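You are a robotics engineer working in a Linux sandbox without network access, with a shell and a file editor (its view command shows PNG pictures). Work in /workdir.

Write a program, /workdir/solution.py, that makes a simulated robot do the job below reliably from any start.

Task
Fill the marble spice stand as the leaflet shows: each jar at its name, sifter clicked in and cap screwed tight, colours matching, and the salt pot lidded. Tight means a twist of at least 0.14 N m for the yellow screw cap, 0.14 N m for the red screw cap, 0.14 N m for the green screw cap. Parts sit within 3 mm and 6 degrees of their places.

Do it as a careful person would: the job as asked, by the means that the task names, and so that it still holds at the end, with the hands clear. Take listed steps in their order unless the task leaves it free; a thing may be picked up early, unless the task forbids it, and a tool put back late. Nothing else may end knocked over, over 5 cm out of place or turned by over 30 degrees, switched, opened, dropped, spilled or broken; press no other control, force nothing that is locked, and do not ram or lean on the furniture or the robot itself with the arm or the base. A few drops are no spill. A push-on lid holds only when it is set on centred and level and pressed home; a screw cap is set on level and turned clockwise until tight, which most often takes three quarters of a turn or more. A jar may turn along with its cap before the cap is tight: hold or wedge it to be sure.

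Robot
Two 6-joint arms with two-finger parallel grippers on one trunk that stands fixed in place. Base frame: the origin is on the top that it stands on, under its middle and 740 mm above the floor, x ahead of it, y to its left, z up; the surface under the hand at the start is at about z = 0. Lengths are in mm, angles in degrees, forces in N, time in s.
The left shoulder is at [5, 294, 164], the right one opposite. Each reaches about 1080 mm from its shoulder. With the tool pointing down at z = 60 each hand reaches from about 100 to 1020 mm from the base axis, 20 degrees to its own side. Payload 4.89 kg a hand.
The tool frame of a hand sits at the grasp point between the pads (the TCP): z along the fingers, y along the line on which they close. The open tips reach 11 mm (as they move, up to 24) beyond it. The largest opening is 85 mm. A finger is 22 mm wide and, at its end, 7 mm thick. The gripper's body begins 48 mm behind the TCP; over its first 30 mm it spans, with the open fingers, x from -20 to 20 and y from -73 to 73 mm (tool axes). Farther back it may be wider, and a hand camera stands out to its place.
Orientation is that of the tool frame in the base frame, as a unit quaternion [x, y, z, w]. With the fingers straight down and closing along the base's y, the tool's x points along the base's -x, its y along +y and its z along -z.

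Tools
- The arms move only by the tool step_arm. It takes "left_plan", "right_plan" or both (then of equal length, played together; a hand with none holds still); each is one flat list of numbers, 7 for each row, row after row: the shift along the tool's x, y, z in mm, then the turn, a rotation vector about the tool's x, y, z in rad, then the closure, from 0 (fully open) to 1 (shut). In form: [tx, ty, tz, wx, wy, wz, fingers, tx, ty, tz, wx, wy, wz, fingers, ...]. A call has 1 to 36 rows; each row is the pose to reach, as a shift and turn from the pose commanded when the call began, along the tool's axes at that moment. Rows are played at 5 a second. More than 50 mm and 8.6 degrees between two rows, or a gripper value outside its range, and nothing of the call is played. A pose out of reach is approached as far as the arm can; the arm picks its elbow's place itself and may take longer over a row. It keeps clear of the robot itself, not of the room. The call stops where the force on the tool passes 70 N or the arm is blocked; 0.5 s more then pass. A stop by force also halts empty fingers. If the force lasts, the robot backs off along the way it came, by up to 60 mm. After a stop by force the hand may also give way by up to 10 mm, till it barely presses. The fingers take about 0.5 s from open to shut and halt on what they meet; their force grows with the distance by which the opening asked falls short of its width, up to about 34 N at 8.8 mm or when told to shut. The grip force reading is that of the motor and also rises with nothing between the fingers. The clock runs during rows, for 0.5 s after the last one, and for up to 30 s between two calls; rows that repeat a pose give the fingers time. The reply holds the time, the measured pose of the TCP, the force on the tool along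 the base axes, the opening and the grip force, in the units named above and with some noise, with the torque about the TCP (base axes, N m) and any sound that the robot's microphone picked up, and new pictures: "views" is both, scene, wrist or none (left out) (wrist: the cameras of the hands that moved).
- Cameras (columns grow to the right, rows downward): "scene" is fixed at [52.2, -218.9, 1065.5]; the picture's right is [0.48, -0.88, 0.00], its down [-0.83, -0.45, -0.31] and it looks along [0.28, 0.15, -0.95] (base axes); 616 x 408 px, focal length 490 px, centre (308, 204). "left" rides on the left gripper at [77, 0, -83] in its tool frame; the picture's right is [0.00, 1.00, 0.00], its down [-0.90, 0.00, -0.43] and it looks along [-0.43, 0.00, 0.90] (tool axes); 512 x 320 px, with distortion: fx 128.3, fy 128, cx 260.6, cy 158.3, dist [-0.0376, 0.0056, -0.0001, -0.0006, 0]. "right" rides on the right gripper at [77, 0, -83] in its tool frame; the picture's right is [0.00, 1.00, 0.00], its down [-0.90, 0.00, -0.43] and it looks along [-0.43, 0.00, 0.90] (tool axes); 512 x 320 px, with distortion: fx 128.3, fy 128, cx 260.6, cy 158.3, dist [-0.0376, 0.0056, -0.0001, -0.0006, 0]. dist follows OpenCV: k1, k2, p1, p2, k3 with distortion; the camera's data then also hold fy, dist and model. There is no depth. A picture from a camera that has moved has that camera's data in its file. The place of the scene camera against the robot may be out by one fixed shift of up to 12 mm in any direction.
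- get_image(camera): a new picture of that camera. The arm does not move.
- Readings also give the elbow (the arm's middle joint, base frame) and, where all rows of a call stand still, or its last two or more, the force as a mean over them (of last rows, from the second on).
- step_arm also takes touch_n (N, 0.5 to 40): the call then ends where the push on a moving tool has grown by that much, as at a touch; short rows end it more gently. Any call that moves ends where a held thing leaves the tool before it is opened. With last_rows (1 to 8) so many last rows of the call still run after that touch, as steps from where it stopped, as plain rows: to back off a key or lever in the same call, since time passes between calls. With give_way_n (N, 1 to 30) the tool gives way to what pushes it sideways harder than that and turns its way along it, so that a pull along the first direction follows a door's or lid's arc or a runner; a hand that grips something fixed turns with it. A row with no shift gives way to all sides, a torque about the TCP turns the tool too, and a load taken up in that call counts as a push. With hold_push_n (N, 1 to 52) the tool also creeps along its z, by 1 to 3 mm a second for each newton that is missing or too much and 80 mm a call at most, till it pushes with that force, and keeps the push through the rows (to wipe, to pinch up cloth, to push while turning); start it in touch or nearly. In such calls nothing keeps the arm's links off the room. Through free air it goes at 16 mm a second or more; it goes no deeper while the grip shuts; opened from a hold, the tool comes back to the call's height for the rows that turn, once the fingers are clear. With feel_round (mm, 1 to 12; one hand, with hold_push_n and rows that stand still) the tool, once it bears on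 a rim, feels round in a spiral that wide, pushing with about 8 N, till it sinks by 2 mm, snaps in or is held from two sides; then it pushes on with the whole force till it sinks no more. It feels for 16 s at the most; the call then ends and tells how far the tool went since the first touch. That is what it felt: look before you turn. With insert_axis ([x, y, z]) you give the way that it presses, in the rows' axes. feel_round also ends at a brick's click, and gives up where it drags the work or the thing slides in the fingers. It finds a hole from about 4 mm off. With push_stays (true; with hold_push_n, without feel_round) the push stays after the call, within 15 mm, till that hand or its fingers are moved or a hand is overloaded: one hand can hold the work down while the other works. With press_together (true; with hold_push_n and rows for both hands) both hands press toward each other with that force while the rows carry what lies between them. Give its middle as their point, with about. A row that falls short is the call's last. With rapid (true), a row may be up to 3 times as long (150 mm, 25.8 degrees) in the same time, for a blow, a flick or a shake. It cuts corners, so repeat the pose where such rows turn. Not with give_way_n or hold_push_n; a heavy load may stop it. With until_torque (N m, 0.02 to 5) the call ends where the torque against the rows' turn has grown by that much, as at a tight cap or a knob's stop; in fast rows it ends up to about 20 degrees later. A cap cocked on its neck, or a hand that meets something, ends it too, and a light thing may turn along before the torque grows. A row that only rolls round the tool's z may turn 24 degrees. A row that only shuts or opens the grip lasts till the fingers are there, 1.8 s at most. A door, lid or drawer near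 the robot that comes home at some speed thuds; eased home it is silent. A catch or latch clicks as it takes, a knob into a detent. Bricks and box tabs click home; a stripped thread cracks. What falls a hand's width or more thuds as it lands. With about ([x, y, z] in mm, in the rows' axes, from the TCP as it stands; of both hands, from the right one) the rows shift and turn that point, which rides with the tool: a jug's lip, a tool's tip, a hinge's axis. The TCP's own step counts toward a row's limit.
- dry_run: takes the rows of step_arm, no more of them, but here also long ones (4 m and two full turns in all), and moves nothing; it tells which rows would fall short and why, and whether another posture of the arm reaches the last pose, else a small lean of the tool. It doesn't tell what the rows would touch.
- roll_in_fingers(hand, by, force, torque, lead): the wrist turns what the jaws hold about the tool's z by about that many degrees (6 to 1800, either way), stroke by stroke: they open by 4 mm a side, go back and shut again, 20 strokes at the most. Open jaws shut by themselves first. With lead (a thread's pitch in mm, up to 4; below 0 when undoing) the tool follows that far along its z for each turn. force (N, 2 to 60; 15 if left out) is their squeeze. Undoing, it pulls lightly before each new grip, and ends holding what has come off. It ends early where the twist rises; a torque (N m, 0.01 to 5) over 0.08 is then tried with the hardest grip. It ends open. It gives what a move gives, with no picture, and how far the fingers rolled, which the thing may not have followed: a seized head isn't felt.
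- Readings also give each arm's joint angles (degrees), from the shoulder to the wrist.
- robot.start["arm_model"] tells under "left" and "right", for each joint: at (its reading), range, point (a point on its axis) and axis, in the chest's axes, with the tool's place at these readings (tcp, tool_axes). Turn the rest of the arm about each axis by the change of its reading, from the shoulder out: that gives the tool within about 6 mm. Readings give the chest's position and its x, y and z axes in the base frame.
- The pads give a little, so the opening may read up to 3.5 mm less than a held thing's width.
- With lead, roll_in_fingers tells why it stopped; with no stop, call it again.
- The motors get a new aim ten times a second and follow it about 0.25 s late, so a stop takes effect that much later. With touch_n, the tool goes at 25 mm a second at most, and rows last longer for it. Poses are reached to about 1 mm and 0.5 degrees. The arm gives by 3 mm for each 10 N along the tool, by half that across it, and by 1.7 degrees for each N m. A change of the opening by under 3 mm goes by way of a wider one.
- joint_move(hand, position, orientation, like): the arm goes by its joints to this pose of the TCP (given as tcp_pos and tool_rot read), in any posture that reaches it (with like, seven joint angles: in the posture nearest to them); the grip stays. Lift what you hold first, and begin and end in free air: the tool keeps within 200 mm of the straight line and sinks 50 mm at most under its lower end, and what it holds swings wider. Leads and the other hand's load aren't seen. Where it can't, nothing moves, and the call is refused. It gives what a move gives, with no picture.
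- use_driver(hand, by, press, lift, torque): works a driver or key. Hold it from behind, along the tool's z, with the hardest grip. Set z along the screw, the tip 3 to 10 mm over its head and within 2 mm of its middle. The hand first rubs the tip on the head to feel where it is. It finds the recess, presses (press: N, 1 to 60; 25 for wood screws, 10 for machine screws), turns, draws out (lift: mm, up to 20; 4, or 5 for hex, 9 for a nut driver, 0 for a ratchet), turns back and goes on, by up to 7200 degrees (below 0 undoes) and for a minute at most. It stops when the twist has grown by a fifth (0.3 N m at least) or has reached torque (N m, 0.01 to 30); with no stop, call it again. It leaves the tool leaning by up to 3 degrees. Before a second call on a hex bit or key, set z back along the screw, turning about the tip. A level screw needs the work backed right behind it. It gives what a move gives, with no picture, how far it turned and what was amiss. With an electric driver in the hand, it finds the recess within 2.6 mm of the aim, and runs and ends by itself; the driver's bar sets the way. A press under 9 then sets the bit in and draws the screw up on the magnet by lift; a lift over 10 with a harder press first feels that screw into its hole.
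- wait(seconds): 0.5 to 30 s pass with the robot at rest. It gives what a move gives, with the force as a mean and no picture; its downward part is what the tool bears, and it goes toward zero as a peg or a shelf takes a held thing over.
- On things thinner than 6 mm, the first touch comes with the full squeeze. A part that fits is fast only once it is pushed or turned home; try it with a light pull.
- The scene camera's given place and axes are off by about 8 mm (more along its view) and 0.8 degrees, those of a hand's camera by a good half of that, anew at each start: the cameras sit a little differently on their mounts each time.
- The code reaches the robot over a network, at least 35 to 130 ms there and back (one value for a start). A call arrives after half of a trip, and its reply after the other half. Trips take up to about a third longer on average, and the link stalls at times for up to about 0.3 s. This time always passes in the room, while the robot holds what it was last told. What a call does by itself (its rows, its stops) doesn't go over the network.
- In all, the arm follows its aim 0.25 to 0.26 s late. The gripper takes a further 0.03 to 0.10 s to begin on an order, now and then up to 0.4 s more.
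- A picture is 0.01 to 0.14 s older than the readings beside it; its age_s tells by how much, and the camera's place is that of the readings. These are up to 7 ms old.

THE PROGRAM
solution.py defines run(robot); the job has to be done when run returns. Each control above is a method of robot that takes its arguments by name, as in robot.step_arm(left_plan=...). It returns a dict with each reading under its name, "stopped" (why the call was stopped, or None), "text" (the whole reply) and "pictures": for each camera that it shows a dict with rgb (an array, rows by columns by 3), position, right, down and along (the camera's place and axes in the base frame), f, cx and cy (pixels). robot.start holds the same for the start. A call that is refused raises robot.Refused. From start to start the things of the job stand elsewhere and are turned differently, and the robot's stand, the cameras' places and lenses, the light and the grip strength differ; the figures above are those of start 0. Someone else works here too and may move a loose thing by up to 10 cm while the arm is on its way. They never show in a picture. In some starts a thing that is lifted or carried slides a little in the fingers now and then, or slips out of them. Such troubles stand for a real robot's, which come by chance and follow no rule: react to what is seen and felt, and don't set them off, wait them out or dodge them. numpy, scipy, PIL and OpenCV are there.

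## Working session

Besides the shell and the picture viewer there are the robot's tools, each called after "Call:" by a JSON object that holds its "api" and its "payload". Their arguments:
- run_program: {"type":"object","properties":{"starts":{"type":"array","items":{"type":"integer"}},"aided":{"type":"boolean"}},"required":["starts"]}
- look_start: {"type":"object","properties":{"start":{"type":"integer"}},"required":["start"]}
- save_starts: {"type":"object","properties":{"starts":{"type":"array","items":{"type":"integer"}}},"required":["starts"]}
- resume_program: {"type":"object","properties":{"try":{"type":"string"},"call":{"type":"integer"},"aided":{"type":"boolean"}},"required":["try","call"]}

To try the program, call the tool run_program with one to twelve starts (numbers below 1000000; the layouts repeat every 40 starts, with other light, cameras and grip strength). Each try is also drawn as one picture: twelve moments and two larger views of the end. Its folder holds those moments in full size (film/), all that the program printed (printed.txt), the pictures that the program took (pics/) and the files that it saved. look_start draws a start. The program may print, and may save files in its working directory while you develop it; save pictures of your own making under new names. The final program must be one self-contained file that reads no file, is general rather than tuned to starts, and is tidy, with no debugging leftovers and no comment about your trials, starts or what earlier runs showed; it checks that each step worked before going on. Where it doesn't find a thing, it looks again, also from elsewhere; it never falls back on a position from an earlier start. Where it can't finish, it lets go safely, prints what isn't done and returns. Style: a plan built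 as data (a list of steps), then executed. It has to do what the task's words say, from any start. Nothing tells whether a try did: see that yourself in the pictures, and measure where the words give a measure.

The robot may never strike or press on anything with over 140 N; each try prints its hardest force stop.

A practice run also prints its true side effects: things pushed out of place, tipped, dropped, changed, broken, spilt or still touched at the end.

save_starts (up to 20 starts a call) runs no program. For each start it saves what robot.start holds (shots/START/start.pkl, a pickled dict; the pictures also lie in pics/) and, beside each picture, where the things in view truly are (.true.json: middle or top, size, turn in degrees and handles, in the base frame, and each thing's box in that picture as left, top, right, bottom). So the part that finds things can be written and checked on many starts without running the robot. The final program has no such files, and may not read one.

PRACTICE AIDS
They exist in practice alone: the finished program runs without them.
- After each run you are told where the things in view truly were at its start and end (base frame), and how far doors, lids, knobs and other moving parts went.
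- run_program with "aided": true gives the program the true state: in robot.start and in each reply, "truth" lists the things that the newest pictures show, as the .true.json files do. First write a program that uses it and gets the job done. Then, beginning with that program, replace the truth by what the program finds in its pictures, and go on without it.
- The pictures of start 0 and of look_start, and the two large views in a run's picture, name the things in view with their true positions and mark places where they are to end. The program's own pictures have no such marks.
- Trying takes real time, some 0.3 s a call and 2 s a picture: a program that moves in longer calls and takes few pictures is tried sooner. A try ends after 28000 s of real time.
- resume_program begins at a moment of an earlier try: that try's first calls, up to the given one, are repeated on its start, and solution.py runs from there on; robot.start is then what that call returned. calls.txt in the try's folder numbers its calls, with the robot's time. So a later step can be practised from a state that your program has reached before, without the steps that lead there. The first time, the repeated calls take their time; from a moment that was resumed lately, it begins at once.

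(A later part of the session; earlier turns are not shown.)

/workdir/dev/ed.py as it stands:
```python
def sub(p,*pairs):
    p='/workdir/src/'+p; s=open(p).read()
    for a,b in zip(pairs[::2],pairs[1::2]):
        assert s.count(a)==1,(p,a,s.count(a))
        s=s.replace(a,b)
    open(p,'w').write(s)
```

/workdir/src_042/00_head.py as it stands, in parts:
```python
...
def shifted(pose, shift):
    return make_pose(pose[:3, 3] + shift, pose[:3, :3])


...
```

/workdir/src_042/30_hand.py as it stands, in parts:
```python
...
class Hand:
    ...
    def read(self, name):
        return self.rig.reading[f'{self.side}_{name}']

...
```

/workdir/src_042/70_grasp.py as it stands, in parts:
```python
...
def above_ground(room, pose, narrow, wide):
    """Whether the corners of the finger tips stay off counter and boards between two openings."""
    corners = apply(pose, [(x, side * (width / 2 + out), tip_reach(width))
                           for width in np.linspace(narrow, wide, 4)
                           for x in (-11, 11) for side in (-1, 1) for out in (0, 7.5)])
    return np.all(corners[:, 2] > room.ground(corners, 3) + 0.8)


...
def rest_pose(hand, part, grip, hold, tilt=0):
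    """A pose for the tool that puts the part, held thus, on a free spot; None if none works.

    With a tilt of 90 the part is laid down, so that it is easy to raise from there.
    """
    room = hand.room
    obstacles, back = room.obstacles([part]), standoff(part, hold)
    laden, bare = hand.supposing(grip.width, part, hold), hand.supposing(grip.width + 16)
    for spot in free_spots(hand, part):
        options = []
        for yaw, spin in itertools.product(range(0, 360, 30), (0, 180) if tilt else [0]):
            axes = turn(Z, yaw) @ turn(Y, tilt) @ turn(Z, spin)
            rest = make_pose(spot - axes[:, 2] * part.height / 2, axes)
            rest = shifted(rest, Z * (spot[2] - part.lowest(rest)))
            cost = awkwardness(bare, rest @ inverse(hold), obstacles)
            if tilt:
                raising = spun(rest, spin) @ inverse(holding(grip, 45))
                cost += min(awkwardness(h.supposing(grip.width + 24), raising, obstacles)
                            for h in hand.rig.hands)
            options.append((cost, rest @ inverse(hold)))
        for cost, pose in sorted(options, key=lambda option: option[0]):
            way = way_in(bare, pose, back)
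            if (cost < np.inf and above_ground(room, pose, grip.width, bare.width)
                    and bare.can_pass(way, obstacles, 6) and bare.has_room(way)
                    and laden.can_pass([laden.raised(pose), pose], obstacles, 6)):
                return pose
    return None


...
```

```bash
cd /workdir && python3 - <<'E'
exec(open('dev/ed.py').read())
sub('70_grasp.py','''    With a tilt of 90 the part is laid down, so that it is easy to raise from there.
    """
    room = hand.room
''','''    With a tilt of 90 the part is laid down, so that it is easy to raise from there.  A part that
    is in the hand already may sit a little deeper in the fingers than it was meant to.
    """
    room, leeway = hand.room, Z * (2 if hand.load else 0)
''','''            if (cost < np.inf and above_ground(room, pose, grip.width, bare.width)
''','''            if (cost < np.inf and above_ground(room, shifted(pose, leeway), grip.width, bare.width)
''')
E
diff -r src src_042; awk 'length>100' src/*.py; sed -n 110,170p src/40_view.py; cat src/50_search.py src/55_edges.py
```

```text
diff -r src/70_grasp.py src_042/70_grasp.py
138,139c138
<     With a tilt of 90 the part is laid down, so that it is easy to raise from there.  A part that
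<     is in the hand already may sit a little deeper in the fingers than it was meant to.
---
>     With a tilt of 90 the part is laid down, so that it is easy to raise from there.
141c140
<     room, leeway = hand.room, Z * (2 if hand.load else 0)
---
>     room = hand.room
158c157
<             if (cost < np.inf and above_ground(room, shifted(pose, leeway), grip.width, bare.width)
---
>             if (cost < np.inf and above_ground(room, pose, grip.width, bare.width)
        vars(view).pop('unblocked', None)
        return view

    @cached_property
    def unblocked(self):
        """An image that is 1 where the robot does not block the view."""
        rows, columns = self.rows, self.columns
        fx, fy, cx, cy, distortion = self.lens
        pixels = grid(np.arange(3.5, columns, 8), np.arange(3.5, rows, 8), 0)
        rays = cv2.undistortPoints(pixels[..., :2].reshape(-1, 1, 2),
                                   np.array([[fx, 0, cx], [0, fy, cy], [0, 0, 1]]), distortion)
        rays = unit(np.c_[rays[:, 0], np.ones(len(rays))])
        seen = self.sees(apply(self.camera(), rays * 900)).reshape(pixels.shape[:2]).T
        return ramp(cv2.resize(seen.astype(np.float32), (columns, rows)), 0.5, 1)

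    def counter_grey(self):
        """The colour of the bare counter: in this view if it shows enough, else in all so far."""
        pooled = np.vstack(self.all_colours)
        limit = np.percentile(saturation_of(pooled), 35) + 0.15
        own, pooled = (c[saturation_of(c) < limit] for c in (self.colours, pooled))
        greys = own if len(own) >= 15 else pooled
        values = greys.mean(axis=1, keepdims=True)
        return np.median(greys / values, axis=0) * np.median(values)

    @cached_property
    def hsv(self):
        """Hue, saturation and value, scaled so that the counter is a grey of value 1."""
        grey = self.counter_grey()
        balanced = np.minimum(self.rgb / grey, 255 / grey.max())    # overexposed channels end alike
        hue, saturation, value = cv2.split(cv2.cvtColor(balanced.astype(np.float32),
                                                        cv2.COLOR_RGB2HSV))
        hue += 12 * (saturation - 0.5)      # in the shade, yellow turns deeper and more orange
        return (hue + 60) % 360 - 60, saturation, value

    def layer(self, paint):
        """An image of how much each pixel looks like this paint, from 0 to 1.

        White is lighter than the counter as a whole, pale is lighter than what lies around it.
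        """
        if paint not in self.layers:
            hue, saturation, value = self.hsv
            if paint == 'white':
                layer = ramp(value * (1 - saturation), 1.0, 1.7) * ramp(saturation, 0.35, 0.2)
            elif paint == 'pale':
                pale = cv2.GaussianBlur(value * (1 - saturation), (0, 0), 0.6)
                ground = cv2.blur(cv2.morphologyEx(pale, cv2.MORPH_OPEN, np.ones((23, 23))), (9, 9))
                layer = ramp(pale / (ground + 0.25), 1.05, 1.6) * ramp(saturation, 0.4, 0.22)
            else:
                hues, saturations = PAINTS[paint]
                layer = (ramp(hue, *hues[:2]) * ramp(hue, hues[3], hues[2])
                         * ramp(saturation, *saturations))
                strength = layer * saturation * value
                fringe = 0.2 * cv2.dilate(strength, np.ones((5, 5)))
                layer = layer * ramp(strength - fringe, 0.05, 0.18)
            self.layers[paint] = layer.astype(np.float32)
        return self.layers[paint]


# ----------------------------------------------------------------------- rough poses from colours

# A patch is a set of surface points with their normals and the gain for each paint seen on them.
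# A sketch is a list of patches, and the corners of a body with the gains for paints just around it.
Patch = namedtuple('Patch', 'points normals gains')
Sketch = namedtuple('Sketch', 'patches corners around')
# A clue is a spot or ring of paint at one of some heights; anchor is its place on the part's axis
# and tilts holds pairs of a tilt that goes with it and the step by which to try headings.
Clue = namedtuple('Clue', 'paint heights radius anchor tilts')


def patch(faces, **gains):
    """A patch from pairs of points and their normals."""
    faces = [np.broadcast_arrays(np.reshape(points, (-1, 3)), normals) for points, normals in faces]
    return Patch(*map(np.vstack, zip(*faces)), gains)


def jar_sketch(part):
    """A white neck, white labels with a coloured band, and the spice behind the glass."""
    def faces(heights):
        return [(grid([22], (-11, 0, 11), z) @ turn(Z, angle).T, turn(Z, angle) @ X)
                for z in heights for angle in (0, 90, 180, 270)]

    white, coloured = {'pale': 0.3, part.paint: -0.2}, {part.paint: 0.3, 'pale': -0.15}
    neck = [(ring(8) * 18 + Z * 80, ring(8)), (ring(10) * 17 + Z * 88, Z)]
    ends = [(ring(4) * 14, -Z), (ring(4, 0.5) * 26 + Z * 62, Z)]
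    return Sketch([patch(neck, **white), patch(faces((40, 51)), **white),
                   patch(faces((59,)), **{part.colour: 0.3, 'pale': -0.15}),
                   patch(faces((12, 29, 67)) + ends, **coloured)],
                  part.corners()[::2], {part.paint: -0.3, 'pale': -0.15})


def part_sketch(part):
    """The paint on a part's faces; all but the jars are of one colour, less the pot's gloss."""
    if part.kind is JAR:
        return jar_sketch(part)
    piece = part.widest
    rim = ring(12) * (piece.radius - 2.5)
    ends = rim if part.kind is POT else np.vstack([rim, ring(6) * piece.radius * 0.65])
    faces = [(ends + Z * piece.top, Z), (ends + Z * piece.bottom, -Z)]
    faces += [(ring(10) * p.radius + Z * z, ring(10))
              for p in part.kind.pieces for z in np.arange(p.bottom + 5, p.top - 3, 11)]
    gain = 1.3 if part.kind is POT else 1.0
    return Sketch([patch(faces, **{part.paint: gain})], part.corners(), {part.paint: -1})


def stand_sketch():
    """A white block with darker pockets and a coloured name strip beside each."""
    frame = [(grid(np.linspace(-145, 145, 9), [32], STAND_TOP), Z),
             (grid(np.linspace(-148, 148, 5), (-30, -10, 12), STAND_TOP), Z)]
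    strips = [patch([(grid((x - 14, x, x + 14), [STRIP_Y], STAND_TOP), Z)], **{colour: 0.1})
              for colour, x in POCKETS.items()]
    pockets = patch([(grid(list(POCKETS.values()), (-8, 8), STAND_TOP), Z)], white=-0.2)
    corners = np.array(list(itertools.product((-160, 160), (-45, 45), (0, STAND_TOP))), float)
    return Sketch([patch(frame, white=0.8), pockets] + strips, corners, {'white': -0.5})


def leaflet_sketch():
    """The white lower margins of the leaning leaflet, against the darker counter."""
    lean, half = turn(Y, LEAFLET_LEAN), LEAFLET_WIDTH / 2
    across = np.linspace(-1, 1, 11) * (half - 12)

    def face(ys, heights):
        return [(grid([0], ys, z) @ lean.T, lean @ -X) for z in heights]

    return Sketch([patch(face(across, [9]), white=0.5),
                   patch(face((half - 8, 8 - half), (20, 50, 80)), white=0.5),
                   patch([(grid([-12], across, 0), Z)], white=-0.5),
                   patch(face((half + 14, -half - 14), (10, 30, 50)), white=-0.5)], None, {})


def dish_sketch():
    """A rectangle with blue just inside its outline and none just outside."""
    return Sketch([patch([(square(40) * (DISH_HALF - side * gap) + Z * 15, Z) for gap in (4, 12)],
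                         blue=side) for side in (1, -1)], None, {})


def likeness(views, sketch, poses):
    """How well each of the poses makes the sketch agree with the views; 1 is a full match."""
    axes, origins = poses[:, :3, :3].transpose(0, 2, 1), poses[:, None, :3, 3]
    sums = np.zeros((2, len(sketch.patches) + 1, len(poses)))

    def add(index, view, pixels, weights, gains):
        weights = weights * pick_up(view.unblocked, pixels)
        values = sum(gain * pick_up(view.layer(paint), pixels) for paint, gain in gains.items())
        sums[:, index] += (weights * values).mean(axis=1), weights.mean(axis=1)

    for view in views:
        nearness = (300 / np.linalg.norm(view.eye - origins, axis=2)) ** 2
        for index, (points, normals, gains) in enumerate(sketch.patches):
            points = points @ axes + origins
            facing = (unit(view.eye - points) * (normals @ axes)).sum(axis=2)
            add(index, view, view.pixels(points), ramp(facing, 0.1, 0.6) * nearness, gains)
        if sketch.around:
            corners, out = view.pixels(sketch.corners @ axes + origins), ring(14)[:, :2]
            outline = np.take_along_axis(corners, (corners @ out.T).argmax(axis=1)[..., None], 1)
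            outline = outline + 2.0 * out
            between = [outline + share * (np.roll(outline, 1, axis=1) - outline)
                       for share in (0, 1 / 3, 2 / 3)]
            add(-1, view, np.hstack(between), nearness, sketch.around)
    return (sums[0] / (sums[1] + 0.02)).sum(axis=0)


def evolve(views, sketch, poses, spread, pivot=np.zeros(3), rounds=7):
    """Breed the best of the poses by ever smaller random changes; gives the pose and its score."""
    random = np.random.default_rng(0)
    poses = np.array(poses)
    scores = likeness(views, sketch, poses)
    for size in np.geomspace(1, 0.2, rounds):
        best = np.argsort(-scores)[:10]
        changes = random.normal(size=(120, 6)) * spread * size
        steps = np.tile(np.eye(4), (len(changes), 1, 1))
        steps[:, :3, :3] = Rotation.from_rotvec(np.radians(changes[:, 3:])).as_matrix()
        steps[:, :3, 3] = changes[:, :3] + pivot - steps[:, :3, :3] @ pivot
        young = np.repeat(poses[best], len(changes) // len(best), axis=0) @ steps
        poses = np.concatenate([poses[best], young])
        scores = np.r_[scores[best], likeness(views, sketch, young)]
    return poses[scores.argmax()], scores.max()


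def mosaic(views, points, image_of):
    """The mean over the views of an image's values at a grid of points."""
    total, weight = np.zeros(points.shape[:2]), 0.05
    for view in views:
        pixels = view.pixels(points)
        nearness = (300 / np.linalg.norm(points - view.eye, axis=2)) ** 2
        share = pick_up(view.unblocked, pixels) * nearness
        total, weight = total + share * pick_up(image_of(view), pixels), weight + share
    return total / weight


def clues(part):
    """What gives the part away when it stands or leans, and when it lies."""
    standing, lying = ((0, 360), (20, 45)), ((90, 15), (68, 30))
    if part.kind is JAR:
        return [Clue('pale', (88, 96), 17, 88, standing), Clue(part.paint, (35,), 0, 20, lying)]
    if part.kind is POT:
        return [Clue('blue', (55, 63), 20, 55, standing), Clue('blue', (30,), 0, 27, lying)]
    height = part.kind.grips[0].height
    return [Clue(part.paint, (height + 6,), 0, height, standing)]


def spots(views, clue, obstacles, near, count=6):
    """Places outside the obstacles where a spot or ring of the clue's paint stands out."""
    step = 4
    radii = np.hypot(*np.mgrid[-10:11, -10:11]) * step
    inner = np.exp(-((radii - clue.radius) / (4 if clue.radius else 14)) ** 2)
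    outer = np.exp(-((radii - clue.radius) / (12 if clue.radius else 34)) ** 2)
    found = []
    for z in clue.heights:
        points = grid(range(-60, 680, step), range(-660, 700, step), z)
        contrast = cv2.filter2D(mosaic(views, points, lambda view: view.layer(clue.paint)), -1,
                                inner / inner.sum() - outer / outer.sum())
        peaks = (contrast == cv2.dilate(contrast, np.ones((9, 9)))) & (contrast > 0.05)
        found += zip(contrast[peaks], points[peaks])
    chosen = []
    for _, point in sorted(found, key=lambda spot: -spot[0]):
        if (len(chosen) < count and obstacles.gaps(np.r_[point, 6][None])[0] > 0
                and (near is None or np.linalg.norm((point - near)[:2]) < 150)
                and all(np.linalg.norm((point - other)[:2]) > 25 for other in chosen)):
            chosen.append(point)
    return chosen


def resting_poses(part, clue, spot):
    """Poses in which the part might rest so that its clue shows at spot."""
    poses = []
    for tilt, step in clue.tilts:
        for yaw in range(0, 90, 15) if part.kind is JAR and tilt == 0 else range(0, 360, step):
            axes = turn(Z, yaw) @ turn(Y, tilt)
            pose = make_pose(spot - axes[:, 2] * clue.anchor, axes)
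            pose = shifted(pose, Z * (BOARD_TOP / 2 - part.lowest(pose)))
            poses += [pose] + [shifted(pose, way * (4 if clue.radius else 8)) for way in ring(5)]
    return poses


def surroundings(point, obstacles):
    """A point above this one, and those around it that lie outside the obstacles."""
    around = point + ring(6) * 25
    return np.vstack([point + Z * 25, around[obstacles.gaps(np.c_[around, np.zeros(6)]) > 2]])


def best_views(views, point, obstacles, count):
    """The nearest of the views that show the surroundings of point."""
    around = surroundings(point, obstacles)
    views = [view for view in views if view.sees(around, obstacles).mean() > 0.7]
    return sorted(views, key=lambda view: np.linalg.norm(view.eye - point))[:count]


def search_stand(views):
    """The pose on the counter that looks most like the stand, and how much."""
    random = np.random.default_rng(0)
    sketch = stand_sketch()
    poses = np.array([make_pose((x, y, 0), turn(Z, yaw)) for x, y, yaw in
                      random.uniform((130, -280, 0), (480, 300, 180), (3000, 3))])
    found = []
    for pose in poses[np.argsort(-likeness(views, sketch, poses))[:4]]:
        for yaw in (0, 180):
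            starts = [pose @ make_pose(X * x, turn(Z, yaw)) for x in range(-90, 91, 15)]
            found.append(evolve(views, sketch, starts, (14, 10, 0, 0, 0, 6)))
    return max(found, key=lambda match: match[1])


def search_level(views, sketch, xs, ys):
    """The best pose for a thing that stands about square to the robot."""
    poses = [make_pose(point) for point in grid(xs, ys, 0).reshape(-1, 3)]
    return evolve(views, sketch, poses, (8, 8, 0, 0, 0, 4), rounds=9)[0]


def search_board(views, half, xs, ys):
    """The pose of a board, told by a step in brightness all round it, even a faint one."""
    counter = grid(range(0, 700, 2), range(-700, 700, 2), BOARD_TOP)
    light = mosaic(views, counter, lambda view: np.log(view.hsv[2] + 0.1))
    places, found = grid(xs, ys, 0).reshape(-1, 1, 3), []
    for yaw in range(-30, 31, 2):
        outlines = (places + square(40) * (half + gap) @ turn(Z, yaw).T for gap in (-5, 5))
        inside, outside = (pick_up(light, (points - counter[0, 0])[..., 1::-1] / 2)
                           for points in outlines)
        scores = np.arcsinh((inside - outside) / 0.05).mean(axis=1)
        found.append((make_pose(places[scores.argmax(), 0], turn(Z, yaw)), scores.max()))
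    return max(found, key=lambda match: match[1])[0]


def search_wall(views, axis, along, beside):
    """Where a pale wall begins on the way along an axis (0 or 1) over a strip of the counter."""
    points = grid(beside, along, 0) if axis else grid(along, beside, 0)
    white = np.median(mosaic(views, points, lambda view: view.hsv[2]), axis=1 - axis)
    return along[gaussian_filter1d(np.log(white + 0.1), 2, order=1).argmax()]


# ------------------------------------------------------------------------- exact poses from edges

# An edge is a set of points with the direction that leads out of the shape; the cue weighs red,
# green and blue so that their sum drops on the way out.  A shape is a function that gives a
# thing's edges for an eye at a given place in the thing's frame.
Edges = namedtuple('Edges', 'points outward along cues')
Sighting = namedtuple('Sighting', 'view points pixels normals share')

CUES = {'yellow': (0.5, 0.5, -1), 'red': (1, -0.5, -0.5), 'green': (-0.5, 1, -0.5),
        'blue': (-0.7, -0.3, 1), 'brown': (1, 0, -1), 'white': (0.1, 0.2, 0.7),
        'light': (0.35, 0.35, 0.2), 'deep': (0.14, 0.14, 0.08)}
FAINTEST_EDGE = 3.0


def edges_of(points, outward, along, cue):
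    return Edges(*np.broadcast_arrays(points, outward, along, np.array(CUES[cue], float)))


def joined(edges):
    return Edges(*map(np.vstack, zip(*edges)))


def rectangle_edges(middle, a, b, counts, cue):
    """The sides of the rectangle middle +- a +- b, without their ends."""
    return joined([edges_of(middle + side * out + np.linspace(-1, 1, count + 2)[1:-1, None] * along,
                            side * unit(out), unit(along), cue)
                   for along, out, count in ((a, b, counts[0]), (b, a, counts[1]))
                   for side in (1, -1)])


def stand_edges(eye):
    top = Z * STAND_TOP
    return joined([rectangle_edges(top, X * STAND_HALF[0], Y * STAND_HALF[1], (36, 12), 'white')]
                  + [rectangle_edges(top + (x, STRIP_Y, 0), X * STRIP_HALF[0], Y * STRIP_HALF[1],
                                     (7, 2), colour) for colour, x in POCKETS.items()])


def stand_ends(eye):
    """Those edges of the stand that tell its place lengthwise."""
    edges = stand_edges(eye)
    return Edges(*(field[np.abs(edges.outward[:, 0]) > 0.5] for field in edges))


def drum_edges(eye, piece, cue):
    """The outline of a cylinder as seen from eye, and the rim of its top where that is lit."""
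    out = ring(36)
    along, near = np.cross(Z, out), out @ eye > piece.radius
    edges = []
    for z, up in ((piece.top, 1), (piece.bottom, -1)):
        rim = out * piece.radius + Z * z
        if (eye[2] - z) * up < 0:
            edges.append(edges_of(rim[near], Z * up, along[near], cue))
        else:
            edges.append(edges_of(rim[~near], out[~near], along[~near], cue))
            if up > 0:
                edges.append(edges_of(rim[near], out[near], along[near], 'light'))
    spread = np.degrees(np.arccos(min(piece.radius / np.hypot(*eye[:2]), 1)))
    heights = np.arange(piece.bottom + 3, piece.top - 2, 4.0)[:, None]
    for angle in (spread, -spread) if spread > 25 else ():
        side = turn(Z, heading(eye) + angle) @ X
        edges.append(edges_of(side * piece.radius + Z * heights, side, Z, cue))
    return joined(edges)


def jar_edges(eye):
    """The white neck and the white fields of the labels."""
    body, neck = JAR.pieces
    edges = [drum_edges(eye, neck, 'white')]
    if eye[2] > neck.top + 20:
        out = ring(24)
        edges.append(edges_of(out * NECK_BORE + Z * neck.top, -out, np.cross(Z, out), 'white'))
    for out in ring(4):
        middle = out * body.radius + Z * LABEL_HEIGHT
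        if unit(eye - middle) @ out > 0.2:
            edges.append(rectangle_edges(middle, np.cross(Z, out) * LABEL_HALF[0],
                                         Z * LABEL_HALF[1], (12, 4), 'white'))
    edges = joined(edges)
    core = Solids([box((-20, -20, 0), (20, 20, body.top - 5)), rod(Z * 70, Z * 85, NECK_BORE - 1)])
    return Edges(*(field[~core.hide(eye, edges.points)] for field in edges))


def pot_edges(eye):
    """The rim of the pot; its glossy wall counts only where it is seen from the side."""
    wall, out = POT.pieces[0], ring(30)
    if unit(eye - Z * wall.top)[2] < 0.6:
        return drum_edges(eye, wall, 'blue')
    along, far = np.cross(Z, out), out @ eye < wall.radius
    rim, bore = out * wall.radius + Z * wall.top, out * POT_BORE + Z * wall.top
    return joined([edges_of(rim, out, along, 'white'),
                   edges_of(rim[far], out[far], along[far], 'blue'),
                   edges_of(bore[far], -out[far], along[far], 'white'),
                   edges_of(bore[~far], -out[~far], along[~far], 'blue')])


def part_edges(part, eye):
    """The edges of a part that stand out when it is seen from eye, in its own frame."""
    if part.kind in (JAR, POT):
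        return jar_edges(eye) if part.kind is JAR else pot_edges(eye)
    edges = []
    for piece in part.kind.pieces:
        outline = drum_edges(eye, piece, part.colour)
        others = [rod(Z * p.bottom, Z * p.top, p.radius) for p in part.kind.pieces if p != piece]
        if others:
            beside = outline.points + 1.5 * outline.outward
            lost = Solids(others).hide(eye, eye + 2 * (beside - eye))
            if piece == part.widest:
                lost &= outline.points[:, 2] != piece.top
                lost |= Solids(others).hide(eye, outline.points)
            outline = Edges(*(field[~lost] for field in outline))
        edges.append(outline)
    return joined(edges)


def underside_edges(part, eye):
    """The rim of a cap's hollow, or of the plug of a sifter or lid."""
    out = ring(30)
    if part.kind is CAP:
        return edges_of(out * CAP_BORE, -out, np.cross(Z, out), 'deep')
    return edges_of(out * part.kind.pieces[0].radius, out, np.cross(Z, out), 'light')


def sight(view, shape, pose, reach, obstacles):
    """Look for the edges of shape up to reach pixels beside where pose puts them."""
    edges = shape(apply(inverse(pose), view.eye))
    seen = view.sees(apply(pose, edges.points), obstacles)
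    points, outward, along, cues = (field[seen] for field in edges)
    if len(points) < 8:
        return None
    pixels, beside, ahead = view.pixels(apply(pose, [points, points + outward, points + along]))
    normals = unit(ahead - pixels) @ [[0, 1], [-1, 0]]
    normals *= np.sign(((beside - pixels) * normals).sum(axis=1, keepdims=True))
    offsets = np.arange(-reach - 2, reach + 2.01, 0.25)
    probes = (pixels[:, None] + offsets[:, None] * normals[:, None]).astype(np.float32)
    colours = cv2.remap(view.rgb, probes, None, cv2.INTER_CUBIC, borderMode=cv2.BORDER_REPLICATE)
    drop = -4 * gaussian_filter1d((colours * cues[:, None]).sum(axis=2), 2, axis=1, order=1)
    inner = drop[:, 8:-8]
    peaks = (inner >= drop[:, 7:-9]) & (inner > drop[:, 9:-7]) & (inner > FAINTEST_EDGE)
    best = (peaks * inner * (1 - 0.6 * (offsets[8:-8] / reach) ** 2)).argmax(axis=1) + 8
    found = peaks.any(axis=1)
    before, at, after = (drop[found, best[found] + i] for i in (-1, 0, 1))
    offset = offsets[best[found]] + 0.125 * (before - after) / (before - 2 * at + after)
    return Sighting(view, points[found], pixels[found] + offset[:, None] * normals[found],
                    normals[found], 1 / len(points))


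def sight_all(views, shape, pose, reach, obstacles):
    sightings = (sight(view, shape, pose, reach, obstacles) for view in views)
    return [sighting for sighting in sightings if sighting]


def misfit(sighting, pose, mount=None):
    pixels = sighting.view.pixels(apply(pose, sighting.points), mount)
    return ((pixels - sighting.pixels) * sighting.normals).sum(axis=1)


def support(views, shape, pose, obstacles):
    """For each view, the share of the visible edges that lie right where pose puts them."""
    return [(np.abs(misfit(sighting, pose)) < 0.8).sum() * sighting.share
            for sighting in sight_all(views, shape, pose, 2.5, obstacles)]


def agreement(views, shape, pose, obstacles=None):
    return np.mean(support(views, shape, pose, obstacles) or [0])


def robust_step(residuals, prior, scale):
    """The parameters that make residuals small, heeding outliers little and prior lightly."""
    values = np.zeros(len(prior))
    start = residuals(values)
    slope = np.array([(residuals(step) - start) / 0.01 for step in 0.01 * np.eye(len(prior))]).T
    for _ in range(8):
        weighted = slope.T / (1 + ((start + slope @ values) / scale) ** 2)
        values = -np.linalg.solve(weighted @ slope + np.diag(prior), weighted @ start)
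    return values


def fit_edges(views, shape, pose, free, obstacles=None, reaches=(4, 3, 2, 2, 1.5, 1.5)):
    """Move pose till the edges match; free lists the ways it may move, along its own axes."""
    ways = np.eye(6)[list(free)]
    for reach in reaches:
        sightings = sight_all(views, shape, pose, reach, obstacles)
        if sum(len(s.points) for s in sightings) < 8:
            break
        pivot = make_pose(Z * np.vstack([s.points for s in sightings])[:, 2].mean())

        def moved(values):
            return pose @ pivot @ small_pose(values @ ways) @ inverse(pivot)

        pose = moved(robust_step(lambda v: np.concatenate([misfit(s, moved(v)) for s in sightings]),
                                 ways @ [1, 1, 1, 3, 3, 3] * reach ** 3 / 200, reach / 4))
    return pose


def calibrate(hand, views, stand, obstacles):
    """Find how the hand's camera sits on its mount, from views of the stand; gives the stand."""
    ways = np.eye(6)[[0, 1, 5]]
    for reach in (9, 7, 5, 4, 3, 2, 1.5, 1.5):
        sightings = sight_all(views, stand_edges, stand, reach, obstacles)
        step = robust_step(lambda v: np.concatenate(
            [misfit(s, stand @ small_pose(v[6:] @ ways), hand.mount + v[:6]) for s in sightings]),
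            np.r_[np.full(3, 0.05), np.full(3, 2.0), np.full(3, 0.01)], reach / 5)
        hand.mount += step[:6]
        stand = stand @ small_pose(step[6:] @ ways)
    return stand
```

```bash
cd /workdir && cat src/*.py > solution.py && python3 -c "import solution" && cp -r src src_043 && md5sum solution.py
```

```text
47a60dc7dd7e25bfd37282b3f4e152ed  solution.py
```

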